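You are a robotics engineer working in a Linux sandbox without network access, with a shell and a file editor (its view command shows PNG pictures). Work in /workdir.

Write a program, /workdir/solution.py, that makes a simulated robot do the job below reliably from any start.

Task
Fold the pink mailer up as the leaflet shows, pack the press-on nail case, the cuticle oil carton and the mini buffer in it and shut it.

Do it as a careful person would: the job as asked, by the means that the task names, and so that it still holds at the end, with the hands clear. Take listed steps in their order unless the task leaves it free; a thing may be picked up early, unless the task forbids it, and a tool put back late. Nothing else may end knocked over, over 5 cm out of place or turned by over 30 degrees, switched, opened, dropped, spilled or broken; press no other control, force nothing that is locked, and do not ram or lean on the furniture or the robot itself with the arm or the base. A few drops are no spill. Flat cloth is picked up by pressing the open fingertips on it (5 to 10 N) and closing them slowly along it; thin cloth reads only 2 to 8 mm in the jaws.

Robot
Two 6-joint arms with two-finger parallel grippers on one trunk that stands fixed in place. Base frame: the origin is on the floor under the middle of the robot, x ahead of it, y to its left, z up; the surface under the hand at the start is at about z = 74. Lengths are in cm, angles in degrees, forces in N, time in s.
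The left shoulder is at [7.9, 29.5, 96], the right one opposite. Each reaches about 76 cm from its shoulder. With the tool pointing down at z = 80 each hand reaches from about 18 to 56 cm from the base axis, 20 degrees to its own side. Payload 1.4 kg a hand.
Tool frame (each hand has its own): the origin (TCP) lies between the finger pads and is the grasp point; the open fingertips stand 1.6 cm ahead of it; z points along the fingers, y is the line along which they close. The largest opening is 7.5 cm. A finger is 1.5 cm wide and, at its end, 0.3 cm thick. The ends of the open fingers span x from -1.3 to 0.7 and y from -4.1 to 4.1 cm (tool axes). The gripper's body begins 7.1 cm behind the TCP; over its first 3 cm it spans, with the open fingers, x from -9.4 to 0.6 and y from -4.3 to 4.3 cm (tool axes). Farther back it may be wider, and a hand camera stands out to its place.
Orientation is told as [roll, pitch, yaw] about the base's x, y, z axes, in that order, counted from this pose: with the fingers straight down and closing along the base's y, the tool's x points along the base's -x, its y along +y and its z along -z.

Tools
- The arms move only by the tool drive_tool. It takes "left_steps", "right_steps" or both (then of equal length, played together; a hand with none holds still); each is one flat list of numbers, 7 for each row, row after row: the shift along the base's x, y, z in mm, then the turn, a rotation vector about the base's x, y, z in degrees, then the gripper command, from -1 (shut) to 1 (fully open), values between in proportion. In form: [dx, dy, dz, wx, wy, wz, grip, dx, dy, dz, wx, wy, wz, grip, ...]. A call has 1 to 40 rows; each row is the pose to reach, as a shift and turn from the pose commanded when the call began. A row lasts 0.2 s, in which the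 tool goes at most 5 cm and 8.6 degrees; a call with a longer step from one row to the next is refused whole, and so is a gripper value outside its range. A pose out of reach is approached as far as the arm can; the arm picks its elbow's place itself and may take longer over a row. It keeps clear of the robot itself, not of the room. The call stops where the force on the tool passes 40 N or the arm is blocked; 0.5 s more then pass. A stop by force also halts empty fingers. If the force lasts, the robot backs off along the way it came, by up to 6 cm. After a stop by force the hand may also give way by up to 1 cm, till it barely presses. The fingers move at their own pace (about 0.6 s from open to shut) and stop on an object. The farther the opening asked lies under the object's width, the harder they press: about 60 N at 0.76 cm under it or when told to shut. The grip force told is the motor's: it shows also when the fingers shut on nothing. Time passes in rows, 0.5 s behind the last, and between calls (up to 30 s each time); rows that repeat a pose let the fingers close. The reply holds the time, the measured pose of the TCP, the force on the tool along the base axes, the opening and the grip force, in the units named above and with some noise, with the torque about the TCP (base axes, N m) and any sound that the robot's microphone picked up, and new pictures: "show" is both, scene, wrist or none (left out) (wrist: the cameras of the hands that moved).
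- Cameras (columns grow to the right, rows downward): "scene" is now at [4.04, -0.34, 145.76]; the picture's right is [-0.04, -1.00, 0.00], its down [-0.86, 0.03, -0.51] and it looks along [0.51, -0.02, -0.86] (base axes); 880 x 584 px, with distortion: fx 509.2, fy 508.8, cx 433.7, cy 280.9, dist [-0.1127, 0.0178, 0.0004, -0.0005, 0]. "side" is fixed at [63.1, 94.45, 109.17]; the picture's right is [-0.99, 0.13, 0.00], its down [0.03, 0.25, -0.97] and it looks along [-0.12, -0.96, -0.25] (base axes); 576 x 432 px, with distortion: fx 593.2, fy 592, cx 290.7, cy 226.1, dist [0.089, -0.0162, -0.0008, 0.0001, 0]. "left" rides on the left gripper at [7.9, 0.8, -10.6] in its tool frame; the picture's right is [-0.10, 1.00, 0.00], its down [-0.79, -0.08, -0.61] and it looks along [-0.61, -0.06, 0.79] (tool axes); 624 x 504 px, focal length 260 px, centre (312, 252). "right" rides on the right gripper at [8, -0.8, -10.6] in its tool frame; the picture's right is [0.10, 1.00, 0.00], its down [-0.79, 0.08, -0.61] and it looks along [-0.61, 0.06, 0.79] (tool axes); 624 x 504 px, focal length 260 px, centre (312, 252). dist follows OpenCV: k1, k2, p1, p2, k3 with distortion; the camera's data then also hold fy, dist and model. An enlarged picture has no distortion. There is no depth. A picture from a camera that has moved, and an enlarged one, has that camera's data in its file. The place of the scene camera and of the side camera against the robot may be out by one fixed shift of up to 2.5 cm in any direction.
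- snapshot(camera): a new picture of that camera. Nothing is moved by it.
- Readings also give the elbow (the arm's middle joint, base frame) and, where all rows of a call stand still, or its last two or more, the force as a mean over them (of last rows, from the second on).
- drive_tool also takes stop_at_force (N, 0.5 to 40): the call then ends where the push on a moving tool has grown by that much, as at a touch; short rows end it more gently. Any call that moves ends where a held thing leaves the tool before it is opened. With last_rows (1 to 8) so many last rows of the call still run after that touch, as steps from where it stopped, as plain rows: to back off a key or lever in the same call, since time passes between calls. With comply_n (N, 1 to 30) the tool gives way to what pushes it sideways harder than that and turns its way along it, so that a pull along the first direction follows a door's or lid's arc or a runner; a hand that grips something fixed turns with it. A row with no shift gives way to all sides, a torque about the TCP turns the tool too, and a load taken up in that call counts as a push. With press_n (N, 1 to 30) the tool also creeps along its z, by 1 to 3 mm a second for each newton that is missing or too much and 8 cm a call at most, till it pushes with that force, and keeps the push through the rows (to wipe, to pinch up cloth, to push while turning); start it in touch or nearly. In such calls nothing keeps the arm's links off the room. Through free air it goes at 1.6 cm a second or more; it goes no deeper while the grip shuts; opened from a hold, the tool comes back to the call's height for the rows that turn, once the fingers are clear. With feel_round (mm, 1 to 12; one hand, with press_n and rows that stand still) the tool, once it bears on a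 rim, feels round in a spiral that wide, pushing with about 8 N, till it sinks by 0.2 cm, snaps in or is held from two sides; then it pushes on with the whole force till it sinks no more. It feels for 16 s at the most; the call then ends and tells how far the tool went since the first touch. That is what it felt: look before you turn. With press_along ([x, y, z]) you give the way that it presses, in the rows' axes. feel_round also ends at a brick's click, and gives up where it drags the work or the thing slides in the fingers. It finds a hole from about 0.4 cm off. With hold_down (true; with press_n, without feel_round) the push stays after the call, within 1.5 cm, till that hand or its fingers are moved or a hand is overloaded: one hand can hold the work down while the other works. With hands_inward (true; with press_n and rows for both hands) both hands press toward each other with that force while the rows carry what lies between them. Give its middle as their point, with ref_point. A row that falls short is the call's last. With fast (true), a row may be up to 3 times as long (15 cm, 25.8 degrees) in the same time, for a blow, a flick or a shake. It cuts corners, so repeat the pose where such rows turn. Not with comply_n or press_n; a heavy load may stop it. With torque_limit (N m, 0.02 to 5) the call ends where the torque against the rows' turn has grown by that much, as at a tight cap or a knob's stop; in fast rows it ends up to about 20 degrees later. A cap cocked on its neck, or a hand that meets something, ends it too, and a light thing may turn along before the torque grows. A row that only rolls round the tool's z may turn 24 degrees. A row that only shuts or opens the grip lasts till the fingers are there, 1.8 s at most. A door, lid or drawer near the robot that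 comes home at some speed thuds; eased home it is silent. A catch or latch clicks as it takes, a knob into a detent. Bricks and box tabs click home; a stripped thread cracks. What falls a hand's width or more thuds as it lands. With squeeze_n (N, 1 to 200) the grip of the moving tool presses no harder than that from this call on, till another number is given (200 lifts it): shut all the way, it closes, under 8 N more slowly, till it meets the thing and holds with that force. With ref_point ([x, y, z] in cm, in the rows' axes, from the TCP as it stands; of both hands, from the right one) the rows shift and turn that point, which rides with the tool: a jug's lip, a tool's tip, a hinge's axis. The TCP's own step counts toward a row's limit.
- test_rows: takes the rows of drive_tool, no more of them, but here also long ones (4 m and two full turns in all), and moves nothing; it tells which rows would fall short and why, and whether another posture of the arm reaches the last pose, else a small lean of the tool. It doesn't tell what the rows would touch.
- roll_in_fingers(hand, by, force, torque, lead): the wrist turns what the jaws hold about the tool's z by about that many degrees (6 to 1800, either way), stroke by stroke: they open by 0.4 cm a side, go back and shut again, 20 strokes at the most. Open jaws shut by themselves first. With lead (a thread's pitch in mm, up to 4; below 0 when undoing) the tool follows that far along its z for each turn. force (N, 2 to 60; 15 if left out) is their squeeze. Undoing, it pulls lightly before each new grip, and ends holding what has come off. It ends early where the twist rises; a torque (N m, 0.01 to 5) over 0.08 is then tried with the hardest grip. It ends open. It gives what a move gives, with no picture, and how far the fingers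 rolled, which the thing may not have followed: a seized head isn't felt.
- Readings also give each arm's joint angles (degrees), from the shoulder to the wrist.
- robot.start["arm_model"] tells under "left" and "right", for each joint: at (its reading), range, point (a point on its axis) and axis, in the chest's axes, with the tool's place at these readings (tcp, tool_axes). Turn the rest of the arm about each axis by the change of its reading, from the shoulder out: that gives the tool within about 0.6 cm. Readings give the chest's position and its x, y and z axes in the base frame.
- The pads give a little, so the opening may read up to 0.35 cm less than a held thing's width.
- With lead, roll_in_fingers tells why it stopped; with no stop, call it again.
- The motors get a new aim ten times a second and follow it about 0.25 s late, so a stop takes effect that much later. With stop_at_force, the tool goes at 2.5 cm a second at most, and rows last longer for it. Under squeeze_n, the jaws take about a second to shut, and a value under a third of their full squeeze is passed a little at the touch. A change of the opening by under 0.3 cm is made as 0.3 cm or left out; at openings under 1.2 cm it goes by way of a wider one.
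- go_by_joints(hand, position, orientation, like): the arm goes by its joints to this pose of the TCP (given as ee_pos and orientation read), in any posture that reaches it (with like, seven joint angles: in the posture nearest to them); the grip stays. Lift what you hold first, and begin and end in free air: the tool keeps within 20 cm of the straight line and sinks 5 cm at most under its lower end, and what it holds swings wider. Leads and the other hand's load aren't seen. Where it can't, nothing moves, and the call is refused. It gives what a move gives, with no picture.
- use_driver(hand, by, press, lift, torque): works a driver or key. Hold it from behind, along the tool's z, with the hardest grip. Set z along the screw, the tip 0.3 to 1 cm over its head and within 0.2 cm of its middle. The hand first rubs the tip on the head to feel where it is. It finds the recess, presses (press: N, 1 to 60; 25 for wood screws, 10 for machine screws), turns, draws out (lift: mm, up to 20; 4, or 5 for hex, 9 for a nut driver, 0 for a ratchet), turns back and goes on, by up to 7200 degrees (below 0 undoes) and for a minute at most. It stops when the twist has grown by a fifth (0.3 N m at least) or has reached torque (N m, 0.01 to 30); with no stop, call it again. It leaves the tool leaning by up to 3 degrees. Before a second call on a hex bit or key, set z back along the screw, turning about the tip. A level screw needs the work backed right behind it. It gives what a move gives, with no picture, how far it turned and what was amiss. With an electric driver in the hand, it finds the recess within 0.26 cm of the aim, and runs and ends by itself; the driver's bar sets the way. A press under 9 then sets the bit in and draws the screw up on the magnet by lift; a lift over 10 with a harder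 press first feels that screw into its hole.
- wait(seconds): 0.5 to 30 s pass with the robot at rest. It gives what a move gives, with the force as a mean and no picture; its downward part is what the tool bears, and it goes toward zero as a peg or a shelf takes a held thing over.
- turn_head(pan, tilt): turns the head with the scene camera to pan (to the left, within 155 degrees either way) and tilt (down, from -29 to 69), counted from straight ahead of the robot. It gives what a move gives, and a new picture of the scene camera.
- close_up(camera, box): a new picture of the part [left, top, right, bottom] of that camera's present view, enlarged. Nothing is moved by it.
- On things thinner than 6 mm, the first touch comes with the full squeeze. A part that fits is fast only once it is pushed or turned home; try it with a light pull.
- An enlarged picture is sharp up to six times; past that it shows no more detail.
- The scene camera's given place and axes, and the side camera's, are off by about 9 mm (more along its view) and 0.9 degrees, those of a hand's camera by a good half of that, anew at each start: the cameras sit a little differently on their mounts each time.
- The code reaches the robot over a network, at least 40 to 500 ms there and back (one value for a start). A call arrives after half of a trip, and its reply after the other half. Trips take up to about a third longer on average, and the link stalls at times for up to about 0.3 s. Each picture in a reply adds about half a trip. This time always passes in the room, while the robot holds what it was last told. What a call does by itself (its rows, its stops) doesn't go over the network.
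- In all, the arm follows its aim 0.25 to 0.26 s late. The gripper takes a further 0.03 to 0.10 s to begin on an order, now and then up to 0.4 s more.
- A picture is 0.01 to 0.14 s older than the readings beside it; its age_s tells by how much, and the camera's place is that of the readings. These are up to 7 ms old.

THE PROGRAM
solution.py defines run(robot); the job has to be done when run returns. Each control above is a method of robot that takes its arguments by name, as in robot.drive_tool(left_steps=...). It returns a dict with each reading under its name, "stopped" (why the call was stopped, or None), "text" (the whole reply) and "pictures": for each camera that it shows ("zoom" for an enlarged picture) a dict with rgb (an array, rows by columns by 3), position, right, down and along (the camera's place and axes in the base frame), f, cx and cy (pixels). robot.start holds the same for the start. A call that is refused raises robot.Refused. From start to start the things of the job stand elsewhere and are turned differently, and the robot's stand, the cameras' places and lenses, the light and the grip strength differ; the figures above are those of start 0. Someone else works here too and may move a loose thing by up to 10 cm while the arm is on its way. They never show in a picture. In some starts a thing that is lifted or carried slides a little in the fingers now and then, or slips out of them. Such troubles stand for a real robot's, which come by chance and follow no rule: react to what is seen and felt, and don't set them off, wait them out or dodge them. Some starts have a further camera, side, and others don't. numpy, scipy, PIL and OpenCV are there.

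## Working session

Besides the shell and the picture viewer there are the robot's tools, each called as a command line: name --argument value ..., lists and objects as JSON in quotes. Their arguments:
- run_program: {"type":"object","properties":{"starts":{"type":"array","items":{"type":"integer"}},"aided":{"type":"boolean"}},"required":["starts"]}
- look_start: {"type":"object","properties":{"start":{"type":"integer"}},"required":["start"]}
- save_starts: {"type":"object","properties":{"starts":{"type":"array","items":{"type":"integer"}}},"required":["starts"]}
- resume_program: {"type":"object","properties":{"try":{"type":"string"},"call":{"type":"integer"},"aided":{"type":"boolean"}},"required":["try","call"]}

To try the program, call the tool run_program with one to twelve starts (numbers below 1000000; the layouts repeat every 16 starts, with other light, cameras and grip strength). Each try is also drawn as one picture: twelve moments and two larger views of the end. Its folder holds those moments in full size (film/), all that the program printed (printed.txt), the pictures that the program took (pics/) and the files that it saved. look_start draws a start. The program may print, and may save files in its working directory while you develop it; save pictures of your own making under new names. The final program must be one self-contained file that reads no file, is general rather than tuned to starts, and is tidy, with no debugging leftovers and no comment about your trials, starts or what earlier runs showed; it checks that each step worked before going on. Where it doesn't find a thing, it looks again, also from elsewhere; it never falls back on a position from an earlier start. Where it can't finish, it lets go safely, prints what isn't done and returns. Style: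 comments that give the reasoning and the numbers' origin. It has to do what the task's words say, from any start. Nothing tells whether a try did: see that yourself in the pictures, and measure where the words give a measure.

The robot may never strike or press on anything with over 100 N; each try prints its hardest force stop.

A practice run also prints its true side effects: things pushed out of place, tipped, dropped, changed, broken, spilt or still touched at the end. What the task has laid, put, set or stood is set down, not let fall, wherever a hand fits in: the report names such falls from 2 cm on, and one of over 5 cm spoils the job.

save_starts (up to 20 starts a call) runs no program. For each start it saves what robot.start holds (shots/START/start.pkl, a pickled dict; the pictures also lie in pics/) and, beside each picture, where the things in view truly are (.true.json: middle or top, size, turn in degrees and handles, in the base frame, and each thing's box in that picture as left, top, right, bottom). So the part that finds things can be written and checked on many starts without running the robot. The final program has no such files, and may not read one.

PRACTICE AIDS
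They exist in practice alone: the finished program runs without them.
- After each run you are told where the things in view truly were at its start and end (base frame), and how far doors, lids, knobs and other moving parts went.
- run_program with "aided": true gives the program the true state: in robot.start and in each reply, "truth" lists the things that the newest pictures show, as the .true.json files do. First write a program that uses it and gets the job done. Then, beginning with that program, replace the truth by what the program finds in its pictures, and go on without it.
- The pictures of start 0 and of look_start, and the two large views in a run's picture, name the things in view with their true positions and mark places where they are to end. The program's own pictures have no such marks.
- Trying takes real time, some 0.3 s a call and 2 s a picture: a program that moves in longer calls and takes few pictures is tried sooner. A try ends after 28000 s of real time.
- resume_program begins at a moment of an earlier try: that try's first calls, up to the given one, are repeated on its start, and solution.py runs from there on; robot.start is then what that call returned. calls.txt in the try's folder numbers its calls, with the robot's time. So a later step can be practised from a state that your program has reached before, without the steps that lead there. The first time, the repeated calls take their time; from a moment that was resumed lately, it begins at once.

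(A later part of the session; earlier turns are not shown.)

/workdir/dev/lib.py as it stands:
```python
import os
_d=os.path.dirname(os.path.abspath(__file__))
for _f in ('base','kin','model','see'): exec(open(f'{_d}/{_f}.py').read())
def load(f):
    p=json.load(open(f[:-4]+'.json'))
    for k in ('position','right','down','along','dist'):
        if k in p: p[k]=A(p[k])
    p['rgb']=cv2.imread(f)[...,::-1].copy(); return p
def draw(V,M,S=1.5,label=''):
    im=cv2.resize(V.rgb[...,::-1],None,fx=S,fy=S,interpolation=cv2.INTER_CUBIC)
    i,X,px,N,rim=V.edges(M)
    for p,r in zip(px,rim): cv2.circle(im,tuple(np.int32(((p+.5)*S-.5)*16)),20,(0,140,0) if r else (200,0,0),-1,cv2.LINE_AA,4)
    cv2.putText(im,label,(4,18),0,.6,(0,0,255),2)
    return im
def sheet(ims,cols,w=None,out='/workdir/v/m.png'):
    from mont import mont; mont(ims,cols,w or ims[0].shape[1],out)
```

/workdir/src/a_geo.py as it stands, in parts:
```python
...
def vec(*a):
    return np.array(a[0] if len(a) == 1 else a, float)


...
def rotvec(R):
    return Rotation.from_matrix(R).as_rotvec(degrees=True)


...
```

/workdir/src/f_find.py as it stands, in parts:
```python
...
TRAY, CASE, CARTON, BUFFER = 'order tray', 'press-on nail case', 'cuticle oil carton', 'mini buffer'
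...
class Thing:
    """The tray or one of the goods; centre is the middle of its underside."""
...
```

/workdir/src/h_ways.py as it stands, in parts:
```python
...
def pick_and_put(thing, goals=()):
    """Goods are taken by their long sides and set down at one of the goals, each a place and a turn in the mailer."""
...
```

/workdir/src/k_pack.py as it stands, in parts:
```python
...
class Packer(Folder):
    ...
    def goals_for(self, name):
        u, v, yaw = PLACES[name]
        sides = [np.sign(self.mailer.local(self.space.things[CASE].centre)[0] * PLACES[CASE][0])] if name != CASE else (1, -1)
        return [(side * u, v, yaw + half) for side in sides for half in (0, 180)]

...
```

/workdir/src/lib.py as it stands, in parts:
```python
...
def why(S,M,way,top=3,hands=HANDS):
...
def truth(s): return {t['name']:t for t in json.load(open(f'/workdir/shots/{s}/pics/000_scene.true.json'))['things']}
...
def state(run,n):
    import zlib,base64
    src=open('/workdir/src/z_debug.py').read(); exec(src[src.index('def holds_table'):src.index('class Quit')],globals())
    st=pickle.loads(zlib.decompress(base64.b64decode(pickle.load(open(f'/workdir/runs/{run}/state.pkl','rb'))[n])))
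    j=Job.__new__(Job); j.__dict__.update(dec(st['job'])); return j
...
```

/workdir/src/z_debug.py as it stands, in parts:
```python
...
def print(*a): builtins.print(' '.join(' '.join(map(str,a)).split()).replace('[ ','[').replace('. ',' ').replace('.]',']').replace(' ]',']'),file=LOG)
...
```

run_program --starts '[2,3,5,9,13,0,7,10]' --aided true

```text
start 2: the program ran to its end; ended at 1059 s after 493 calls; force stops 1, the hardest at 52 N; side effects: none; picture: runs/111_start2/film.png
truly, at the start (base frame, cm): pink mailer middle [44.9, -24.7, 74.1], turned -71.0 degrees; press-on nail case middle [50.2, 27.5, 75.2], turned -43.0 degrees; pink mailer inside top [45.3, -24.6, 74.3], turned -71.0 degrees; cuticle oil carton middle [45.3, 22.3, 75.2], turned -43.0 degrees; mini buffer middle [41.4, 18.2, 75.2], turned -43.0 degrees; pink mailer left front ear middle [32.5, -16.2, 74.1], turned to -0.0 degrees (shut 90.0, open 0.0); pink mailer left outer wall middle [40.6, -12.4, 74.1], turned to -0.0 degrees (shut 90.0, open 0.0); pink mailer front wall middle [36.4, -27.7, 74.1], turned to 0.0 degrees (shut 90.0, open 0.0); pink mailer left wall top middle [39.5, -9.1, 74.1], turned to 0.0 degrees (shut 90.0, open 0.0); pink mailer left inner wall middle [38.4, -5.9, 74.1], turned to 0.0 degrees (shut 90.0, open 0.0); pink mailer left back ear middle [49.3, -10.3, 74.1], turned to 0.0 degrees (shut 90.0, open 0.0); pink mailer back wall middle [53.5, -21.7, 74.1], turned to -0.0 degrees (shut 90.0, open 0.0); cream order tray middle [46.1, 23.1, 74.6], turned -43.0 degrees; pink mailer right front ear middle [40.5, -39.1, 74.1], turned to -0.0 degrees (shut 90.0, open 0.0); pink mailer right outer wall middle [49.2, -37.0, 74.1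], turned to -0.0 degrees (shut 90.0, open 0.0); pink mailer left lid wing middle [58.3, -8.3, 74.1], turned to 0.0 degrees (shut 90.0, open 0.0)
truly, at the end (base frame, cm): pink mailer middle [38.4, -9.6, 74.1], turned -92.0 degrees; press-on nail case middle [50.2, 27.5, 75.2], turned -43.0 degrees; pink mailer inside top [38.8, -9.6, 74.3], turned -92.0 degrees; cuticle oil carton middle [45.3, 22.3, 75.2], turned -43.0 degrees; mini buffer middle [41.4, 18.2, 75.2], turned -43.0 degrees; pink mailer right lid wing middle [48.2, -18.8, 85.1], turned to 85.6 degrees (shut 90.0, open 0.0); pink mailer right wall top middle [38.1, -19.1, 80.5], turned to 81.9 degrees (shut 90.0, open 0.0); pink mailer right outer wall middle [38.1, -19.4, 77.3], turned to 89.6 degrees (shut 90.0, open 0.0); pink mailer right inner wall middle [38.1, -18.7, 77.4], turned to 97.4 degrees (shut 90.0, open 0.0); pink mailer right back ear middle [41.4, -19.2, 77.2], turned to 89.5 degrees (shut 90.0, open 0.0); pink mailer right front ear middle [34.8, -19.0, 77.2], turned to 89.5 degrees (shut 90.0, open 0.0)
truly, parts that move: pink mailer left front ear turns from 90 (shut) to 0 (open) degrees: -0 at the start, -32.5 to 144.6 on the way, 89.5 at the end; pink mailer left outer wall turns from 90 (shut) to 0 (open) degrees: -0 at the start, -0 to 90.4 on the way, 89.6 at the end; pink mailer front wall turns from 90 (shut) to 0 (open) degrees: 0 at the start, 0 to 148.4 on the way, 90.3 at the end; pink mailer left wall top turns from 90 (shut) to 0 (open) degrees: 0 at the start, 0 to 89 on the way, 84.5 at the end; pink mailer left inner wall turns from 90 (shut) to 0 (open) degrees: 0 at the start, 0 to 111.5 on the way, 94.8 at the end; pink mailer left back ear turns from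 90 (shut) to 0 (open) degrees: 0 at the start, -4.4 to 161.3 on the way, 89.5 at the end; pink mailer back wall turns from 90 (shut) to 0 (open) degrees: -0 at the start, -0 to 136.9 on the way, 89.3 at the end; pink mailer right front ear turns from 90 (shut) to 0 (open) degrees: -0 at the start, -32.5 to 172 on the way, 89.5 at the end
== 493 pack the press-on nail case (2087s, t=1019)

start 3: the program ran to its end; ended at 1162 s after 459 calls; force stops 0; side effects: none; picture: runs/111_start3/film.png
truly, at the start (base frame, cm): pink mailer middle [39.0, -27.4, 74.1], turned -127.0 degrees; press-on nail case middle [49.9, 13.0, 75.2], turned -179.0 degrees; pink mailer inside top [39.3, -27.7, 74.3], turned -127.0 degrees; cuticle oil carton middle [49.8, 20.2, 75.2], turned -179.0 degrees; mini buffer middle [49.7, 25.8, 75.2], turned -179.0 degrees; pink mailer left front ear middle [39.2, -12.4, 74.1], turned to -0.0 degrees (shut 90.0, open 0.0); pink mailer front wall middle [31.8, -21.9, 74.1], turned to 0.0 degrees (shut 90.0, open 0.0); pink mailer left outer wall middle [46.8, -17.1, 74.1], turned to -0.0 degrees (shut 90.0, open 0.0); pink mailer left wall top middle [49.0, -14.3, 74.1], turned to 0.0 degrees (shut 90.0, open 0.0); pink mailer right front ear middle [24.5, -31.6, 74.1], turned to -0.0 degrees (shut 90.0, open 0.0); pink mailer left inner wall middle [51.0, -11.6, 74.1], turned to 0.0 degrees (shut 90.0, open 0.0); pink mailer right outer wall middle [31.1, -37.8, 74.1], turned to -0.0 degrees (shut 90.0, open 0.0); pink mailer left back ear middle [53.4, -23.2, 74.1], turned to 0.0 degrees (shut 90.0, open 0.0); pink mailer back wall middle [46.2, -32.9, 74.1], turned to -0.0 degrees (shut 90.0, open 0.0); pink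 mailer right wall top middle [29.0, -40.5, 74.1], turned to 0.0 degrees (shut 90.0, open 0.0); pink mailer right inner wall middle [26.9, -43.3, 74.1], turned to 0.0 degrees (shut 90.0, open 0.0)
truly, at the end (base frame, cm): pink mailer middle [32.3, -11.5, 74.2], turned -70.0 degrees; press-on nail case middle [49.9, 13.0, 75.2], turned -179.0 degrees; pink mailer inside top [32.7, -11.4, 74.3], turned -70.0 degrees; cuticle oil carton middle [49.8, 20.2, 75.2], turned -179.0 degrees; mini buffer middle [49.7, 25.8, 75.2], turned -179.0 degrees; pink mailer right inner wall middle [39.1, -30.3, 74.2], turned to -0.0 degrees (shut 90.0, open 0.0); pink mailer right front ear middle [32.3, -21.9, 77.4], turned to 85.4 degrees (shut 90.0, open 0.0); pink mailer right wall top middle [37.9, -27.0, 74.2], turned to 0.0 degrees (shut 90.0, open 0.0)
truly, parts that move: pink mailer left front ear turns from 90 (shut) to 0 (open) degrees: -0 at the start, -32.5 to 149.4 on the way, 78.1 at the end; pink mailer front wall turns from 90 (shut) to 0 (open) degrees: 0 at the start, 0 to 148.6 on the way, 84.9 at the end; pink mailer left outer wall turns from 90 (shut) to 0 (open) degrees: -0 at the start, -0 to 2.2 on the way, 0 at the end; pink mailer left wall top turns from 90 (shut) to 0 (open) degrees: 0 at the start, 0 to 0.3 on the way, 0.3 at the end; pink mailer right front ear turns from 90 (shut) to 0 (open) degrees: -0 at the start, -32.7 to 163 on the way, 85.4 at the end; pink mailer left inner wall turns from 90 (shut) to 0 (open) degrees: 0 at the start, 0 to 0.2 on the way, 0.2 at the end; pink mailer right outer wall turns from 90 (shut) to 0 (open) degrees: -0 at the start, -0 to 2.3 on the way, 0 at the end; pink mailer left back ear turns from 90 (shut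) to 0 (open) degrees: 0 at the start, -1.8 to 0.1 on the way, -1.5 at the end
== 459 turn the ears in (2558s, t=1132)

start 5: the program ran to its end; ended at 1018 s after 370 calls; force stops 0; side effects: nail mailer front is still touched; picture: runs/111_start5/film.png
truly, at the start (base frame, cm): pink mailer middle [30.6, -13.9, 74.1], turned -106.0 degrees; press-on nail case middle [59.9, 16.3, 75.2], turned -45.0 degrees; pink mailer inside top [30.9, -14.0, 74.3], turned -106.0 degrees; cuticle oil carton middle [54.8, 11.3, 75.2], turned -45.0 degrees; mini buffer middle [50.8, 7.3, 75.2], turned -45.0 degrees; pink mailer back wall middle [39.3, -16.4, 74.1], turned to -0.0 degrees (shut 90.0, open 0.0); pink mailer left inner wall middle [36.1, 5.2, 74.1], turned to 0.0 degrees (shut 90.0, open 0.0); pink mailer right back ear middle [35.8, -28.0, 74.1], turned to 0.0 degrees (shut 90.0, open 0.0); pink mailer lid middle [47.8, -18.9, 74.1], turned to -0.0 degrees (shut 90.0, open 0.0); pink mailer left back ear middle [42.5, -4.7, 74.1], turned to 0.0 degrees (shut 90.0, open 0.0); pink mailer right outer wall middle [27.0, -26.4, 74.1], turned to -0.0 degrees (shut 90.0, open 0.0); pink mailer left wall top middle [35.1, 2.0, 74.1], turned to 0.0 degrees (shut 90.0, open 0.0); pink mailer front wall middle [21.9, -11.4, 74.1], turned to 0.0 degrees (shut 90.0, open 0.0); pink mailer left outer wall middle [34.2, -1.4, 74.1], turned to -0.0 degrees (shut 90.0, open 0.0); pink mailer right lid wing middle [44.8, -29.5, 74.1], turned to 0.0 degrees (shut 90.0, open 0.0); pink mailer right wall top middle [26.0, -29.7, 74.1], turned to 0.0 degrees (shut 90.0, open 0.0)
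truly, at the end (base frame, cm): pink mailer middle [36.4, -12.0, 74.4], turned -83.0 degrees; press-on nail case middle [59.9, 17.4, 75.2], turned -53.0 degrees; pink mailer inside top [36.8, -12.0, 74.5], turned -83.0 degrees; cuticle oil carton middle [54.2, 13.0, 75.2], turned -53.0 degrees; mini buffer middle [49.7, 9.5, 75.2], turned -52.0 degrees; pink mailer front wall middle [30.4, -12.6, 77.6], turned to 86.3 degrees (shut 90.0, open 0.0); pink mailer left front ear middle [28.6, -0.7, 77.2], turned to -8.4 degrees (shut 90.0, open 0.0); pink mailer right back ear middle [44.3, -23.2, 77.6], turned to 5.6 degrees (shut 90.0, open 0.0); pink mailer right lid wing middle [50.5, -18.8, 83.6], turned to 92.1 degrees (shut 90.0, open 0.0); pink mailer right front ear middle [34.1, -22.1, 77.8], turned to 82.9 degrees (shut 90.0, open 0.0); pink mailer left outer wall middle [34.9, 0.9, 74.2], turned to 1.2 degrees (shut 90.0, open 0.0); pink mailer right outer wall middle [37.9, -24.9, 74.7], turned to -0.4 degrees (shut 90.0, open 0.0); pink mailer right wall top middle [38.3, -28.4, 74.7], turned to 0.7 degrees (shut 90.0, open 0.0); pink mailer right inner wall middle [38.7, -31.8, 74.8], turned to 0.3 degrees (shut 90.0, open 0.0); pink mailer back wall middle [43.2, -11.2, 77.4], turned to 72.9 degrees (shut 90.0, open 0.0); pink mailer left wall top middle [34.5, 4.4, 74.2], turned to 0.2 degrees (shut 90.0, open 0.0)
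truly, parts that move: pink mailer back wall turns from 90 (shut) to 0 (open) degrees: -0 at the start, -0 to 141.3 on the way, 72.9 at the end; pink mailer left inner wall turns from 90 (shut) to 0 (open) degrees: 0 at the start, 0 to 0 on the way, -0 at the end; pink mailer right back ear turns from 90 (shut) to 0 (open) degrees: 0 at the start, -13.4 to 19.1 on the way, 5.6 at the end; pink mailer lid turns from 90 (shut) to 0 (open) degrees: -0 at the start, -116.4 to 5.8 on the way, -64.9 at the end; pink mailer left back ear turns from 90 (shut) to 0 (open) degrees: 0 at the start, -13.4 to 0.1 on the way, -1.1 at the end; pink mailer right outer wall turns from 90 (shut) to 0 (open) degrees: -0 at the start, -1.4 to 1.7 on the way, -0.4 at the end; pink mailer left wall top turns from 90 (shut) to 0 (open) degrees: 0 at the start, 0 to 0.2 on the way, 0.2 at the end; pink mailer front wall turns from 90 (shut) to 0 (open) degrees: 0 at the start, 0 to 144.8 on the way, 86.3 at the end
== 370 turn the ears in (2203s, t=1017)

start 9: the program ran to its end; ended at 1084 s after 495 calls; force stops 0; side effects: none; picture: runs/111_start9/film.png
truly, at the start (base frame, cm): pink mailer middle [48.3, -21.2, 74.1], turned -88.0 degrees; press-on nail case middle [44.1, 24.9, 75.2], turned 4.0 degrees; pink mailer inside top [48.7, -21.2, 74.3], turned -88.0 degrees; cuticle oil carton middle [44.6, 17.7, 75.2], turned 4.0 degrees; mini buffer middle [45.0, 12.2, 75.2], turned 4.0 degrees; pink mailer left front ear middle [39.0, -9.4, 74.1], turned to -0.0 degrees (shut 90.0, open 0.0); pink mailer front wall middle [39.2, -21.5, 74.1], turned to 0.0 degrees (shut 90.0, open 0.0); pink mailer left outer wall middle [47.9, -8.2, 74.1], turned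 to -0.0 degrees (shut 90.0, open 0.0); pink mailer left wall top middle [47.8, -4.7, 74.1], turned to 0.0 degrees (shut 90.0, open 0.0); pink mailer left inner wall middle [47.6, -1.3, 74.1], turned to 0.0 degrees (shut 90.0, open 0.0); pink mailer right front ear middle [39.7, -33.6, 74.1], turned to -0.0 degrees (shut 90.0, open 0.0); pink mailer left back ear middle [56.8, -8.8, 74.1], turned to 0.0 degrees (shut 90.0, open 0.0); pink mailer back wall middle [57.3, -20.9, 74.1], turned to -0.0 degrees (shut 90.0, open 0.0); pink mailer right outer wall middle [48.7, -34.2, 74.1], turned to -0.0 degrees (shut 90.0, open 0.0); pink mailer right wall top middle [48.8, -37.7, 74.1], turned to 0.0 degrees (shut 90.0, open 0.0); pink mailer right back ear middle [57.5, -33.1, 74.1], turned to 0.0 degrees (shut 90.0, open 0.0)
truly, at the end (base frame, cm): pink mailer middle [38.3, -12.2, 74.2], turned -79.0 degrees; press-on nail case middle [44.1, 24.9, 75.2], turned 4.0 degrees; pink mailer inside top [38.7, -12.1, 74.3], turned -79.0 degrees; cuticle oil carton middle [44.6, 17.7, 75.2], turned 4.0 degrees; mini buffer middle [45.0, 12.2, 75.2], turned 4.0 degrees; pink mailer right inner wall middle [42.0, -31.7, 74.3], turned to 0.5 degrees (shut 90.0, open 0.0); pink mailer right front ear middle [36.5, -22.6, 77.5], turned to 79.7 degrees (shut 90.0, open 0.0); pink mailer right wall top middle [41.4, -28.4, 74.2], turned to 0.6 degrees (shut 90.0, open 0.0); pink mailer right back ear middle [45.2, -21.4, 78.0], turned to 71.4 degrees (shut 90.0, open 0.0); pink mailer right outer wall middle [40.7, -24.9, 74.2], turned to 0.4 degrees (shut 90.0, open 0.0); pink mailer right lid wing middle [54.2, -18.2, 82.3], turned to 87.0 degrees (shut 90.0, open 0.0)
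truly, parts that move: pink mailer left front ear turns from 90 (shut) to 0 (open) degrees: -0 at the start, -21.4 to 158.2 on the way, 81.9 at the end; pink mailer front wall turns from 90 (shut) to 0 (open) degrees: 0 at the start, 0 to 144.5 on the way, 83 at the end; pink mailer left outer wall turns from 90 (shut) to 0 (open) degrees: -0 at the start, -0 to 26.9 on the way, 6.7 at the end; pink mailer left wall top turns from 90 (shut) to 0 (open) degrees: 0 at the start, 0 to 73.2 on the way, 36.1 at the end; pink mailer left inner wall turns from 90 (shut) to 0 (open) degrees: 0 at the start, 0 to 18.1 on the way, 4.4 at the end; pink mailer right front ear turns from 90 (shut) to 0 (open) degrees: -0 at the start, -21.4 to 155.6 on the way, 79.7 at the end; pink mailer left back ear turns from 90 (shut) to 0 (open) degrees: 0 at the start, -1.2 to 154.2 on the way, 72.5 at the end; pink mailer back wall turns from 90 (shut) to 0 (open) degrees: -0 at the start, -0 to 139.4 on the way, 63.4 at the end
solution.py:789: RuntimeWarning: invalid value encountered in divide
  kernel = cv2.GaussianBlur(np.float32(inside / inside.sum() - ring / ring.sum()) / 2, (0, 0), 0.7)
== 495 roll the side walls in (2286s, t=1084)

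start 13: the program ran to its end; ended at 1015 s after 446 calls; force stops 1, the hardest at 40 N; side effects: none; picture: runs/111_start13/film.png
truly, at the start (base frame, cm): pink mailer middle [34.6, -12.1, 74.1], turned -148.0 degrees; press-on nail case middle [62.6, 8.4, 75.2], turned -180.0 degrees; pink mailer inside top [34.9, -12.4, 74.3], turned -148.0 degrees; cuticle oil carton middle [62.6, 15.6, 75.2], turned -180.0 degrees; mini buffer middle [62.6, 21.2, 75.2], turned -180.0 degrees; pink mailer front wall middle [29.8, -4.5, 74.1], turned to 0.0 degrees (shut 90.0, open 0.0); pink mailer right outer wall middle [23.6, -19.0, 74.1], turned to -0.0 degrees (shut 90.0, open 0.0); pink mailer back wall middle [39.5, -19.8, 74.1], turned to -0.0 degrees (shut 90.0, open 0.0); pink mailer right front ear middle [19.6, -11.0, 74.1], turned to -0.0 degrees (shut 90.0, open 0.0); pink mailer right wall top middle [20.7, -20.9, 74.1], turned to 0.0 degrees (shut 90.0, open 0.0); pink mailer left front ear middle [40.1, 1.9, 74.1], turned to -0.0 degrees (shut 90.0, open 0.0); pink mailer right back ear middle [29.2, -26.1, 74.1], turned to 0.0 degrees (shut 90.0, open 0.0); pink mailer right inner wall middle [17.8, -22.7, 74.1], turned to 0.0 degrees (shut 90.0, open 0.0); pink mailer left outer wall middle [45.6, -5.2, 74.1], turned to -0.0 degrees (shut 90.0, open 0.0); pink mailer left back ear middle [49.7, -13.2, 74.1], turned to 0.0 degrees (shut 90.0, open 0.0); pink mailer lid middle [44.2, -27.3, 74.1], turned to -0.0 degrees (shut 90.0, open 0.0)
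truly, at the end (base frame, cm): pink mailer middle [38.8, -9.8, 74.1], turned -90.0 degrees; press-on nail case middle [62.6, 8.4, 75.2], turned -180.0 degrees; pink mailer inside top [39.2, -9.8, 74.3], turned -90.0 degrees; cuticle oil carton middle [62.6, 15.6, 75.2], turned -180.0 degrees; mini buffer middle [62.6, 21.2, 75.2], turned -180.0 degrees; mailer leaflet middle [63.6, -49.7, 87.3], turned -120.0 degrees; pink mailer right inner wall middle [38.7, -29.7, 74.2], turned to -0.0 degrees (shut 90.0, open 0.0); pink mailer right front ear middle [33.8, -20.1, 77.9], turned to 71.2 degrees (shut 90.0, open 0.0); pink mailer right wall top middle [38.8, -26.3, 74.2], turned to -0.0 degrees (shut 90.0, open 0.0); pink mailer right back ear middle [46.4, -22.0, 76.7], turned to 5.8 degrees (shut 90.0, open 0.0); pink mailer right lid wing middle [54.7, -19.0, 80.6], turned to 81.1 degrees (shut 90.0, open 0.0); pink mailer right outer wall middle [38.8, -22.8, 74.2], turned to 0.0 degrees (shut 90.0, open 0.0)
truly, parts that move: pink mailer front wall turns from 90 (shut) to 0 (open) degrees: 0 at the start, 0 to 133.5 on the way, 64.4 at the end; pink mailer right outer wall turns from 90 (shut) to 0 (open) degrees: -0 at the start, -0 to 1.2 on the way, 0 at the end; pink mailer back wall turns from 90 (shut) to 0 (open) degrees: -0 at the start, -0 to 138.1 on the way, 51 at the end; pink mailer right front ear turns from 90 (shut) to 0 (open) degrees: -0 at the start, -0.1 to 159.8 on the way, 71.2 at the end; pink mailer right wall top turns from 90 (shut) to 0 (open) degrees: 0 at the start, 0 to 0 on the way, -0 at the end; pink mailer left front ear turns from 90 (shut) to 0 (open) degrees: -0 at the start, -0.1 to 160.5 on the way, 82.2 at the end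; pink mailer right back ear turns from 90 (shut) to 0 (open) degrees: 0 at the start, -5.3 to 16.4 on the way, 5.8 at the end; pink mailer right inner wall turns from 90 (shut) to 0 (open) degrees: 0 at the start, 0 to 0 on the way, -0 at the end
== 446 roll the side walls in (1950s, t=1014)

start 0: the program ran to its end; ended at 861 s after 352 calls; force stops 0; side effects: none; picture: runs/111_start0/film.png
truly, at the start (base frame, cm): pink mailer middle [41.5, -4.1, 74.1], turned -126.0 degrees; press-on nail case middle [64.2, 26.6, 75.2], turned 96.0 degrees; pink mailer inside top [41.8, -4.4, 74.3], turned -126.0 degrees; cuticle oil carton middle [71.4, 27.3, 75.2], turned 96.0 degrees; mini buffer middle [77.0, 27.8, 75.2], turned 96.0 degrees; pink mailer right front ear middle [27.2, -8.8, 74.1], turned to -0.0 degrees (shut 90.0, open 0.0); pink mailer front wall middle [34.1, 1.1, 74.1], turned to 0.0 degrees (shut 90.0, open 0.0); pink mailer right outer wall middle [33.9, -14.7, 74.1], turned to -0.0 degrees (shut 90.0, open 0.0); pink mailer right wall top middle [31.9, -17.5, 74.1], turned to 0.0 degrees (shut 90.0, open 0.0); pink mailer right inner wall middle [29.9, -20.3, 74.1], turned to 0.0 degrees (shut 90.0, open 0.0); pink mailer left front ear middle [41.3, 10.9, 74.1], turned to -0.0 degrees (shut 90.0, open 0.0); pink mailer right back ear middle [41.6, -19.2, 74.1], turned to 0.0 degrees (shut 90.0, open 0.0); pink mailer back wall middle [48.8, -9.4, 74.1], turned to -0.0 degrees (shut 90.0, open 0.0); pink mailer left outer wall middle [49.1, 6.4, 74.1], turned to -0.0 degrees (shut 90.0, open 0.0); pink mailer left wall top middle [51.1, 9.3, 74.1], turned to 0.0 degrees (shut 90.0, open 0.0); pink mailer left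 inner wall middle [53.1, 12.0, 74.1], turned to 0.0 degrees (shut 90.0, open 0.0)
truly, at the end (base frame, cm): pink mailer middle [36.7, -9.9, 74.2], turned -91.0 degrees; press-on nail case middle [64.2, 26.6, 75.2], turned 96.0 degrees; pink mailer inside top [37.1, -9.9, 74.3], turned -91.0 degrees; cuticle oil carton middle [71.4, 27.3, 75.2], turned 96.0 degrees; mini buffer middle [77.0, 27.8, 75.2], turned 96.0 degrees; mailer leaflet middle [62.3, -40.1, 87.3], turned -132.0 degrees; pink mailer right inner wall middle [36.4, -29.8, 74.2], turned to -0.0 degrees (shut 90.0, open 0.0); pink mailer right wall top middle [36.4, -26.4, 74.2], turned to -0.0 degrees (shut 90.0, open 0.0); pink mailer right back ear middle [43.3, -20.1, 78.0], turned to 76.6 degrees (shut 90.0, open 0.0); pink mailer right front ear middle [32.4, -19.5, 77.7], turned to 85.8 degrees (shut 90.0, open 0.0); pink mailer right outer wall middle [36.5, -22.9, 74.2], turned to 0.0 degrees (shut 90.0, open 0.0)
truly, parts that move: pink mailer right front ear turns from 90 (shut) to 0 (open) degrees: -0 at the start, -6.1 to 160.2 on the way, 85.8 at the end; pink mailer front wall turns from 90 (shut) to 0 (open) degrees: 0 at the start, 0 to 137.9 on the way, 75.9 at the end; pink mailer right outer wall turns from 90 (shut) to 0 (open) degrees: -0 at the start, -0 to 1.7 on the way, 0 at the end; pink mailer right wall top turns from 90 (shut) to 0 (open) degrees: 0 at the start, 0 to 0 on the way, -0 at the end; pink mailer right inner wall turns from 90 (shut) to 0 (open) degrees: 0 at the start, 0 to 0 on the way, -0 at the end; pink mailer left front ear turns from 90 (shut) to 0 (open) degrees: -0 at the start, -6.1 to 161.4 on the way, 84.3 at the end; pink mailer right back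 ear turns from 90 (shut) to 0 (open) degrees: 0 at the start, -1.4 to 147.5 on the way, 76.6 at the end; pink mailer back wall turns from 90 (shut) to 0 (open) degrees: -0 at the start, -0 to 135 on the way, 36.6 at the end
== 352 turn the ears in (1886s, t=822)

start 7: the program ran to its end; ended at 1046 s after 416 calls; force stops 0; side effects: none; picture: runs/111_start7/film.png
truly, at the start (base frame, cm): pink mailer middle [44.8, -22.0, 74.1], turned -64.0 degrees; press-on nail case middle [50.6, 17.5, 75.2], turned -28.0 degrees; pink mailer inside top [45.1, -21.9, 74.3], turned -64.0 degrees; cuticle oil carton middle [47.2, 11.1, 75.2], turned -28.0 degrees; mini buffer middle [44.6, 6.2, 75.2], turned -28.0 degrees; pink mailer front wall middle [36.6, -25.9, 74.1], turned to 0.0 degrees (shut 90.0, open 0.0); pink mailer left front ear middle [31.5, -15.0, 74.1], turned to -0.0 degrees (shut 90.0, open 0.0); pink mailer left outer wall middle [39.1, -10.3, 74.1], turned to -0.0 degrees (shut 90.0, open 0.0); pink mailer left wall top middle [37.6, -7.2, 74.1], turned to 0.0 degrees (shut 90.0, open 0.0); pink mailer right front ear middle [41.9, -36.8, 74.1], turned to -0.0 degrees (shut 90.0, open 0.0); pink mailer left inner wall middle [36.2, -4.1, 74.1], turned to 0.0 degrees (shut 90.0, open 0.0); pink mailer back wall middle [52.9, -18.1, 74.1], turned to -0.0 degrees (shut 90.0, open 0.0); pink mailer right outer wall middle [50.4, -33.8, 74.1], turned to -0.0 degrees (shut 90.0, open 0.0); pink mailer left back ear middle [47.6, -7.3, 74.1], turned to 0.0 degrees (shut 90.0, open 0.0); pink mailer right wall top middle [51.9, -36.9, 74.1], turned to 0.0 degrees (shut 90.0, open 0.0); pink mailer right back ear middle [58.0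, -29.1, 74.1], turned to 0.0 degrees (shut 90.0, open 0.0)
truly, at the end (base frame, cm): pink mailer middle [33.7, -14.5, 74.1], turned -73.0 degrees; press-on nail case middle [50.6, 17.5, 75.2], turned -28.0 degrees; pink mailer inside top [34.1, -14.4, 74.3], turned -73.0 degrees; cuticle oil carton middle [47.3, 11.1, 75.2], turned -28.0 degrees; mini buffer middle [44.6, 6.2, 75.2], turned -28.0 degrees; pink mailer right inner wall middle [39.5, -33.5, 74.2], turned to 0.1 degrees (shut 90.0, open 0.0); pink mailer right front ear middle [33.3, -25.1, 77.3], turned to 78.4 degrees (shut 90.0, open 0.0); pink mailer right wall top middle [38.5, -30.2, 74.2], turned to 0.2 degrees (shut 90.0, open 0.0); pink mailer right back ear middle [43.8, -22.1, 77.8], turned to 73.3 degrees (shut 90.0, open 0.0); pink mailer right outer wall middle [37.5, -26.9, 74.2], turned to 0.0 degrees (shut 90.0, open 0.0)
truly, parts that move: pink mailer front wall turns from 90 (shut) to 0 (open) degrees: 0 at the start, 0 to 152.5 on the way, 87.3 at the end; pink mailer left front ear turns from 90 (shut) to 0 (open) degrees: -0 at the start, -47 to 152.1 on the way, 78.1 at the end; pink mailer left outer wall turns from 90 (shut) to 0 (open) degrees: -0 at the start, -0 to 1.7 on the way, 0 at the end; pink mailer left wall top turns from 90 (shut) to 0 (open) degrees: 0 at the start, 0 to 0 on the way, 0 at the end; pink mailer right front ear turns from 90 (shut) to 0 (open) degrees: -0 at the start, -47 to 154.9 on the way, 78.4 at the end; pink mailer left inner wall turns from 90 (shut) to 0 (open) degrees: 0 at the start, 0 to 0 on the way, -0 at the end; pink mailer back wall turns from 90 (shut) to 0 (open) degrees: -0 at the start, -0 to 138.5 on the way, 27.4 at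 the end; pink mailer right outer wall turns from 90 (shut) to 0 (open) degrees: -0 at the start, -0.7 to 1.3 on the way, 0 at the end
== 416 turn the ears in (2391s, t=1020)

start 10: the program ran to its end; ended at 1677 s after 617 calls; force stops 0; side effects: parcel tray was pushed out of place; picture: runs/111_start10/film.png
truly, at the start (base frame, cm): pink mailer middle [25.9, -19.2, 74.1], turned -151.0 degrees; press-on nail case middle [57.7, 4.3, 75.2], turned -153.0 degrees; pink mailer inside top [26.1, -19.5, 74.3], turned -151.0 degrees; cuticle oil carton middle [54.5, 10.7, 75.2], turned -153.0 degrees; mini buffer middle [52.0, 15.7, 75.2], turned -153.0 degrees; pink mailer left back ear middle [40.8, -21.0, 74.1], turned to 0.0 degrees (shut 90.0, open 0.0); pink mailer left outer wall middle [37.2, -12.8, 74.1], turned to -0.0 degrees (shut 90.0, open 0.0); pink mailer left wall top middle [40.3, -11.1, 74.1], turned to 0.0 degrees (shut 90.0, open 0.0); pink mailer left inner wall middle [43.2, -9.4, 74.1], turned to 0.0 degrees (shut 90.0, open 0.0); pink mailer back wall middle [30.3, -27.1, 74.1], turned to -0.0 degrees (shut 90.0, open 0.0); pink mailer left lid wing middle [44.3, -29.5, 74.1], turned to 0.0 degrees (shut 90.0, open 0.0); pink mailer left front ear middle [32.1, -5.5, 74.1], turned to -0.0 degrees (shut 90.0, open 0.0); pink mailer lid middle [34.7, -34.8, 74.1], turned to -0.0 degrees (shut 90.0, open 0.0); pink mailer front wall middle [21.5, -11.3, 74.1], turned to 0.0 degrees (shut 90.0, open 0.0); pink mailer right back ear middle [19.7, -32.9, 74.1], turned to 0.0 degrees (shut 90.0, open 0.0); pink mailer tuck flap middle [38.8, -42.2, 74.1], turned to -0.0 degrees (shut 90.0, open 0.0)
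truly, at the end (base frame, cm): pink mailer middle [41.0, -7.8, 74.1], turned -102.0 degrees; press-on nail case middle [51.5, 9.7, 75.2], turned 177.0 degrees; pink mailer inside top [41.4, -7.9, 74.3], turned -102.0 degrees; cuticle oil carton middle [51.9, 16.9, 75.2], turned 177.0 degrees; mini buffer middle [52.2, 22.5, 75.2], turned 177.0 degrees; mailer leaflet middle [49.9, -54.9, 87.3], turned -139.0 degrees; pink mailer right lid wing middle [49.2, -18.4, 85.1], turned to 90.7 degrees (shut 90.0, open 0.0); pink mailer right wall top middle [39.0, -17.1, 80.5], turned to 81.2 degrees (shut 90.0, open 0.0); pink mailer right outer wall middle [39.0, -17.4, 77.3], turned to 89.6 degrees (shut 90.0, open 0.0); pink mailer right back ear middle [42.3, -17.8, 77.2], turned to 89.5 degrees (shut 90.0, open 0.0); pink mailer right inner wall middle [39.1, -16.7, 77.5], turned to 98.1 degrees (shut 90.0, open 0.0); pink mailer right front ear middle [35.8, -16.4, 77.2], turned to 89.5 degrees (shut 90.0, open 0.0)
truly, parts that move: pink mailer left back ear turns from 90 (shut) to 0 (open) degrees: 0 at the start, -0.8 to 156.4 on the way, 89.5 at the end; pink mailer left outer wall turns from 90 (shut) to 0 (open) degrees: -0 at the start, -1.3 to 90.4 on the way, 89.6 at the end; pink mailer left wall top turns from 90 (shut) to 0 (open) degrees: 0 at the start, -0.4 to 88.2 on the way, 86 at the end; pink mailer left inner wall turns from 90 (shut) to 0 (open) degrees: 0 at the start, -0.3 to 103.2 on the way, 93.3 at the end; pink mailer back wall turns from 90 (shut) to 0 (open) degrees: -0 at the start, -0 to 139.5 on the way, 89.1 at the end; pink mailer left lid wing turns from 90 (shut) to 0 (open) degrees: 0 at the start, 0 to 172 on the way, 91.8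 at the end; pink mailer left front ear turns from 90 (shut) to 0 (open) degrees: -0 at the start, -16.1 to 158.6 on the way, 89.5 at the end; pink mailer lid turns from 90 (shut) to 0 (open) degrees: -0 at the start, -115.3 to 3.5 on the way, -63.2 at the end
solution.py:789: RuntimeWarning: invalid value encountered in divide
  kernel = cv2.GaussianBlur(np.float32(inside / inside.sum() - ring / ring.sum()) / 2, (0, 0), 0.7)
== 617 pack the press-on nail case (3609s, t=1628)
```

```bash
cd /workdir/src; for s in 2 10 3 5 9 13 0 7; do echo "-- $s"; grep -E "^(==|Trying|While|CRASH|>>)" ../runs/111_start$s/log.txt | sed -E 's/ hand out of reach.*row [0-9]+://; s/ \([0-9]+s, t=[0-9]+\)//; s/^Trying to [^:]*:/!/; s/^== ([0-9]+) [a-z]+ the ([a-z]+).*/\1\2/; s/the (l|r)[a-z]* hand does not see the mailer where it was/\1 nosee/' | cut -c1-60 | tr '\n' ' '; echo; done
```

```text
-- 2
0mailer 3wings 61wings 111back 146front 182ears 228ears 244ears 270ears 286side >> 329 stopped in row 2 (left hand): the force on the tool p ! the left hand stopped: stopped in row 2 (left hand): the f 345side >> 353 heard: click, click 357side >> 416 heard: click, click 424side 449press ! the hands have no room. 469press ! the hands have no room. 477press ! the hands have no room. 485press ! the hands have no room. 493press 
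-- 10
0mailer 3wings 49wings 99back 181front 262ears 298ears 336ears 351ears 377ears 393side >> 445 left the arm would meet the robot's body; short by 1. >> 446 heard: click, click ! the left hand fell short: the arm would meet the robot's b 462side 474side 486side >> 577 heard: click, click 585press ! the hands have no room. 593press ! the hands have no room. 601press ! the hands have no room. 609press ! the hands have no room. 617press 
-- 3
0mailer 3wings 55wings 106back >> 143 the left forearm leant on something, up to 9 N >> 144 the left forearm leant on something, up to 10 N >> 145 the left forearm leant on something, up to 12 N >> 146 the left forearm leant on something, up to 8 N >> 147 left the arm would meet the other arm; short by 0.7 c >> 148 the left forearm leant on something, up to 7 N ! the left hand fell short: the arm would meet the other arm >> 159 right the arm would meet the other arm; short by 0.4  165front 211front >> 247 stopped in row 4 (left hand): the held thing left the ! the left hand stopped: stopped in row 4 (left hand): the h 264front 293ears 326ears 344ears 360ears 374ears 400ears 438ears ! the hands have no room. 455ears ! the hands have no room. 457ears ! the hands have no room. 459ears 
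-- 5
0mailer 3wings 68wings 86wings 136back 227front 273ears 308ears 324ears 337ears 354ears 370ears 
-- 9
0mailer 3wings ! the hands have no room. 45wings 80wings 133back 177front 217ears 252ears 270ears 286ears 313ears 329side 377side 421side ! l nosee. 458side 495side 
-- 13
0mailer 3wings 39wings 88back >> 125 stopped in row 9 (right hand): the force on the tool  ! the right hand stopped: stopped in row 9 (right hand): the >> 136 left the arm is stretched; short by 1.7 cm and 1.0 de >> 137 left the arm is stretched; short by 1.1 cm and 0.0 de 141back 172front 202front 243ears 279ears 316ears 341ears 357ears 372side ! l nosee. 413side ! l nosee. 424side ! l nosee. 435side ! l nosee. 446side 
-- 0
0mailer 3wings 39wings 90back 134front 163front 201ears 237ears 254ears 270ears 295ears 332ears ! the hands have no room. 348ears ! the hands have no room. 350ears ! the hands have no room. 352ears 
-- 7
0mailer 3wings 59wings 118back 162front 189front 224front 256ears 304ears 321ears 337ears 364ears 379ears 397ears ! the hands have no room. 414ears ! the hands have no room. 416ears 
```

```bash
cd /workdir/src; W=125; export W; ./lg 111_start5 305 337; echo; ./lg 111_start0 254 348; echo; ./lg 111_start13 316 372 | grep -v PLAN
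```

```text
308 measure r 0.9 fearR~80/83 {fearR=83}
== 308 turn the ears in 1766s
308 PLAN swing_in 1.9 r| l
310 look r 0.5 back~62/62 bearR~0/-1 
311-320 follow bearR 133/4 [12.3 -5.3 2.6] {front=88 back=96 bearR=4 wingR=105 x=36.7 y=-10.6 yaw=-78}
324 measure r 1.8 bearR~39/1 fearL~-19/-8 {back=73 bearR=1 wingR=92 y=-11.7 yaw=-83 TILT 1}
== 324 turn the ears in 1884s
324 PLAN swing_in 2.3 r| l
326 look r 0.3 back~69/73 bearR~39/1 fearL~-19/-8 {TILT 1}
327-333 follow bearR 152/-1 [1.4 -7.4 1.3] {back=70 TILT 1}
337 measure r 1.3 bearR~0/-1 fearL~0/-8 {TILT 1}
== 337 turn the ears in 1967s
337 PLAN swing_in 1.7 r| l

254 measure r 0.4 bearR~0/1 {back=60 bearR=1 wingR=88 x=39.7 y=-7.7 yaw=-95}
== 254 turn the ears in 1265s
254 PLAN swing_in 0.4 r| l
256 look r 0.4 back~60/60 bearR~0/1 
257-266 follow bearR 152/147 [4.3 -9.8 1.3] {back=52 bearR=147}
270 measure r 0.2 bearR~75/77 {bearR=77}
== 270 turn the ears in 1349s
270 PLAN swing_in 2.5 l| r
276 look r 0.4 front~77/76 {front=76}
280 grip front 0.21
282 look l 0.2 front~85/84 fearL~0/-1 {front=84 TILT 1}
283-291 follow fearL 152/161 [1.5 5.9 -3.5] {fearL=161 TILT 1}
295 measure l 0.6 fearL~87/84 {fearL=84 TILT 1}
== 295 turn the ears in 1477s
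301 look l 0.7 front~77/76 {front=76}
304 grip front 0.2
310 stock {x=37.6 y=-9.9 yaw=-92}
310 PLAN swing_in 0.9 l| r
312 look r 0.7 front~77/76 
316 grip front 0.21
318 look l 0.1 back~54/52 bearL~0/-1 {front=84}
319-328 follow bearL 152/-2 [-5.5 -8.3 1] {back=36 lid=-50 x=36.6}
332 measure l 0.5 front~78/85 back~45/36 lid~-56/-50 bearL~0/-2 
== 332 turn the ears in 1676s
Trying to turn the ears in: the hands have no room.
348 stock bearL~-9/-2 {front=76}
== 348 turn the ears in 1808s
Trying to turn the ears in: the hands have no room.

316 measure r 1.7 back~53/60 bearR~98/6 wingL~94/85 {back=60 x=35.8 y=-5.7 TILT 1}
== 316 turn the ears in 1405s
322 look r 2.1 front~71/68 bearR~98/6 wingL~91/85 {front=68}
326 grip front 0.22
328 look l 0.9 front~78/76 bearR~98/6 fearL~0/-0 {front=76 back=57 yaw=-95}
329-337 follow fearL 152/160 [-1 6.3 -2.7] {fearL=160}
341 measure l 0.8 fearR~91/82 bearR~96/6 fearL~83/82 {fearL=82}
== 341 turn the ears in 1511s
343 look l 0.4 back~56/57 fearR~91/82 bearR~96/6 bearL~0/-1 
344-353 follow bearL 152/13 [-9.6 -7.1 2.4] {back=87 bearL=13 y=-6.7 yaw=-99}
357 measure l 1.4 front~66/77 fearR~91/82 bearR~96/6 wingR~91/81 bearL~19/13 d[1 -0.8]-3 {back=60 x=34.9 y=-5.5 yaw=-94}
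== 357 turn the ears in 1580s
359 look l 0.3 front~66/77 back~59/60 fearR~91/82 bearR~96/6 wingR~91/81 bearL~16/13 d[1 -0.8]-3 {TILT 1}
360-368 follow bearL 152/145 [-4.7 -6.8 1.5] {back=52 bearL=145}
372 measure l 1.3 back~58/52 fearR~91/82 bearR~96/6 bearL~74/74 {bearL=74}
== 372 roll the side walls in 1640s
```

```bash
cd /workdir/src; W=135; export W; ./lg 111_start9 329 421 | grep -v PLAN; echo; ./lg 111_start2 286 469 | grep -v PLAN
```

```text
329 measure l 0.4 fearR~67/80 bearL~82/80 {bearL=80 TILT 1}
== 329 roll the side walls in 1489s
334 look r 0.4 front~92/83 fearR~67/80 bearR~70/71 {front=83}
338 grip bearR 0.2
341 look l 0.7 front~91/83 fearR~68/80 {back=89 bearR=75}
346-358 follow outerL 84/4 topL 38/27 innerL 38/4 [-1.8 -0.6 2.6] {outerL=4 topL=27 innerL=4}
359 look l 0.6 fearR~67/80 fearL~90/82 bearL~90/80 outerL~88/4 topL~35/27 innerL~37/4 
359-364 follow outerL 90/4 topL 75/27 innerL 75/4 [-4.4 -0.2 1.1]
377 stock outerL~0/4 topL~14/27 innerL~14/4 {back=63 bearR=71}
== 377 roll the side walls in 1688s
379 look r 0.2 bearR~70/71 topL~14/27 innerL~15/4 
383 grip bearR 0.2
386 look l 0.8 topL~14/27 innerL~15/4 {back=87 bearR=74 x=39.2 y=-17.8}
390-401 follow outerL 84/8 topL 38/37 innerL 38/4 [-6.9 -1.5 1.7] {bearR=79 outerL=8 topL=37 y=-18.6 yaw=-69}
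402 look l 1.6 fearL~90/82 bearL~90/80 outerL~86/8 topL~37/37 innerL~36/4 d[1.3 0.5]-6
402-407 follow outerL 90/8 topL 75/37 innerL 75/4 [-2.8 -0.2 1.8]
421 stock back~89/63 wingR~115/87 bearL~90/80 wingL~81/100 outerL~9/7 topL~18/37 innerL~19/4 {back=63 bearR=71}
== 421 roll the side walls in 1897s

286 measure l 0.2 back~57/48 lid~-70/-63 bearL~85/85 {bearL=85 TILT 1}
== 286 roll the side walls in 1146s
291 look r 0.4 lid~-69/-63 bearR~81/80 {front=85}
295 grip bearR 0.2
298 look l 1.1 d[0.2 0.3]3 {back=84 bearR=83 TILT 2}
303-316 follow outerL 84/90 topL 38/48 innerL 38/12 [3.3 4.4 2.4] {fearR=84 fearL=90 bearL=90 outerL=90 topL=48 innerL=12 yaw=-97}
317 look l 0.6 fearR~91/84 outerL~90/90 topL~34/48 innerL~27/12 d[-0.1 0.6]5
317-322 follow outerL 90/90 topL 75/89 innerL 75/50 [-0.8 -0.3 4.1] {bearR=81 topL=89 innerL=50}
>> 329 stopped in row 2 (left hand): the force on the tool passed its limit at 52 N (the readings are from after the stop); the command
Trying to roll the side walls in: the left hand stopped: stopped in row 2 (left hand): the force on the tool passed its limit at 52 N (
345 stock outerL~89/90 topL~82/74 innerL~83/105 {topL=74 innerL=105 x=46.8 y=-16.8 yaw=-75}
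== 345 roll the side walls in 1397s
347 look r 0.3 topL~82/74 innerL~83/105 
>> 353 heard: click, click
357 stock outerL~89/90 innerL~83/93 {front=88 back=87 topL=86 innerL=93}
== 357 roll the side walls in 1438s
359 look l 0.5 outerL~90/90 innerL~85/93 
362 grip outerL 0.88
364 look r 0.3 front~90/88 fearR~81/83 innerL~85/94 
365-370 follow fearR 174/172 [2.5 7.3 -2.6] {fearR=172}
374 measure r 0.1 fearR~94/95 innerL~81/94 {fearR=95}
376 look r 0.3 back~92/87 bearR~79/80 innerL~81/94 
377-382 follow bearR 174/150 [-1.7 -7.2 2.6] {bearR=150 x=47.5 TILT 1}
386 measure r 0.3 bearR~82/84 fearL~103/90 innerL~81/94 {bearR=84 TILT 1}
388 look r 1.1 fearL~103/90 innerL~82/94 {TILT 1}
394-404 follow outerR 84/90 topR 38/38 innerR 38/9 [2.3 0.6 5.4] {bearR=90 outerR=90 topR=38 innerR=9}
405 look r 1.4 fearR~89/95 outerR~86/90 topR~34/38 innerR~28/9 fearL~103/90 innerL~82/94 
405-410 follow outerR 90/90 topR 75/99 innerR 75/45 [1 -0.1 5.2] {fearR=93 topR=99 innerR=45}
>> 416 heard: click, click
424 stock outerR~91/90 innerR~79/98 fearL~103/90 innerL~84/94 {fearR=90 topR=81 innerR=98}
== 424 roll the side walls in 1768s
426 look l 0.1 innerR~79/98 fearL~103/90 outerL~87/90 innerL~85/94 
430 grip outerL 0.88
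432 look r 0.9 innerR~79/98 fearL~103/90 innerL~85/95 {front=90 back=89 TILT 2}
433-435 follow topR 75/81 innerR 75/98 [0.8 0.8 3.3] {TILT 2}
449 stock outerR~90/90 topR~94/82 innerR~93/97 fearL~103/90 innerL~84/95 
== 449 pack the press-on nail case 1902s
451 stock innerR~90/97 fearL~104/90 innerL~88/95 
455 goods tray[-38.3 9 0]32 case[-41.4 14 0.4]32 e[-0.4 0 0]0 carton[-37.6 7.9 0.4]32 e[-0.3 -0.1 0]0 buffer[-34.7 3.2 0.4]33 e[-0.2 -0
457 look r 0.7 front~90/90 innerR~90/97 fearL~104/90 
461 grip front 0.2
467 stock topR~88/82 innerR~90/97 fearL~96/90 {x=38.4 y=-9.6 yaw=-92}
Trying to pack the press-on nail case: the hands have no room.
469 stock topR~91/82 innerR~89/97 
== 469 pack the press-on nail case 2010s
```

```bash
cd /workdir
awk '$1>=321 && $1<=333' runs/111_start2/trace.txt | cut -c1-100; echo; awk '$1>=442 && $1<=447' runs/111_start10/trace.txt | cut -c1-100; cd src; python3 - <<'E'
from lib import *
j=state('111_start2',469); S,M=j.space,j.mailer
T=truth(2)[CASE]; th=Thing(CASE,vec(*T['centre'][:2],74.4),T['yaw']); S.things[CASE]=th
way=pick_and_put(th,j.goals_for(CASE)); why(S,M,way,3,('left',)); print(rotvec(S.skew['left']))
E
```

```text
321 l tip[-8.1 -1.4 3.1] lag[-0.7 -0.5 0.1] [-2 1 -0] push[1 -0 -3] F[-1 -0 4] o4.22
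323 l tip[-9 -1.4 1.9] lag[-0.4 -0.5 -0.3] [-2 0 -0] push[0 0 0] F[3 2 3] o2.62
324 l tip[-9.2 -2.2 1.5] lag[-0.7 -0.2 -0.1] [-1 2 0] push[0 0 0] F[4 3 1] o2.62
325 l tip[-9.2 -2.1 1.5] lag[-0.9 -0.1 0] [-1 2 0] push[0 0 0] F[-4 -6 0] o2.62
326 l tip[-9.9 -2 1.5] lag[-0.2 -0.2 -0] [-0 1 0] push[0 0 0] F[-4 -6 1] o0.85
327 l tip[-9.9 -2 1.5] lag[-0.2 -0.2 -0] [-0 1 0] push[0 0 0] F[-4 -5 -1] o0.88
328 l tip[-10.1 -2.2 1.3] lag[-0.1 -0.1 0.2] [0 0 0] push[0 0 -14] F[-5 -6 14] o0.92
329 l tip[-10.2 -2.4 0.5] lag[0 0 0] [-0 -0 -0] push[0 0 0] F[0 0 3] o2.62
330 l tip[-10.2 -2.4 0.5] lag[-0 -0 -0] [0 0 0] push[0 0 0] F[0 -1 2] o2.62
331 l tip[-10.2 -2.4 0.6] lag[0 -0 -0] [0 0 -0] push[0 0 0] F[3 4 2] o2.58
332 l tip[-10.2 -2.4 0.6] lag[0 -0 -0] [-0 -0 -0] push[0 0 0] F[3 4 2] o2.58
333 l tip[-10.4 -2.3 0.6] lag[0.2 -0.1 -0.1] [-0 -0 -0] push[0 0 0] F[3 3 -0] o3.6

442 l tip[-8.8 -1.6 1.9] lag[-2 -1.1 -1.2] [-3 4 -0] push[0 0 0] F[1 0 5] o2.43
443 l tip[-9.5 -1.7 1.8] lag[-1.4 -1 -1.1] [-2 3 -1] push[0 0 0] F[4 2 6] o0.87
444 l tip[-9.5 -1.7 1.8] lag[-1.4 -1 -1.1] [-2 3 -1] push[0 0 0] F[1 -1 5] o0.9
446 l tip[-9.6 -1.7 1.4] lag[-1.2 1 -0.6] [1 2 -0] push[0 0 -10] F[-1 -5 16] o0.93
447 l tip[-9.5 -1.6 1.6] lag[-1.3 0.9 -0.8] [1 3 -1] push[0 0 0] F[5 -2 7] o0.93
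   l 80 z [ 0.2  0.2 -1. ] x [-0.6 -0.7 -0.3] [ 0.   8.  -2.8  1.9  0. ] thing1 -0.5@2[ 0 -0  1.] back -0.4@6[ 0  1 -3.] lid -0.0@6[ 0  1 -3.]
   l 82 z [ 0.2  0.2 -1. ] x [-0.6 -0.7 -0.3] [0.  8.  2.8 1.9 0. ] thing1 -0.5@2[ 0 -0  1.] back -0.4@6[ 0  1 -3.] lid -0.0@6[ 0  1 -3.]
   l 224 z [ 0.3  0.4 -0.9] x [-0.6 -0.6 -0.5] [ 0.   8.  -2.8  1.9  0. ] back -0.5@6[ 0  1 -3.] thing1 -0.5@2[ 0 -0  1.] lid -0.1@6[-0  1 -5.]
[-0.9  -1.56  1.26]
```

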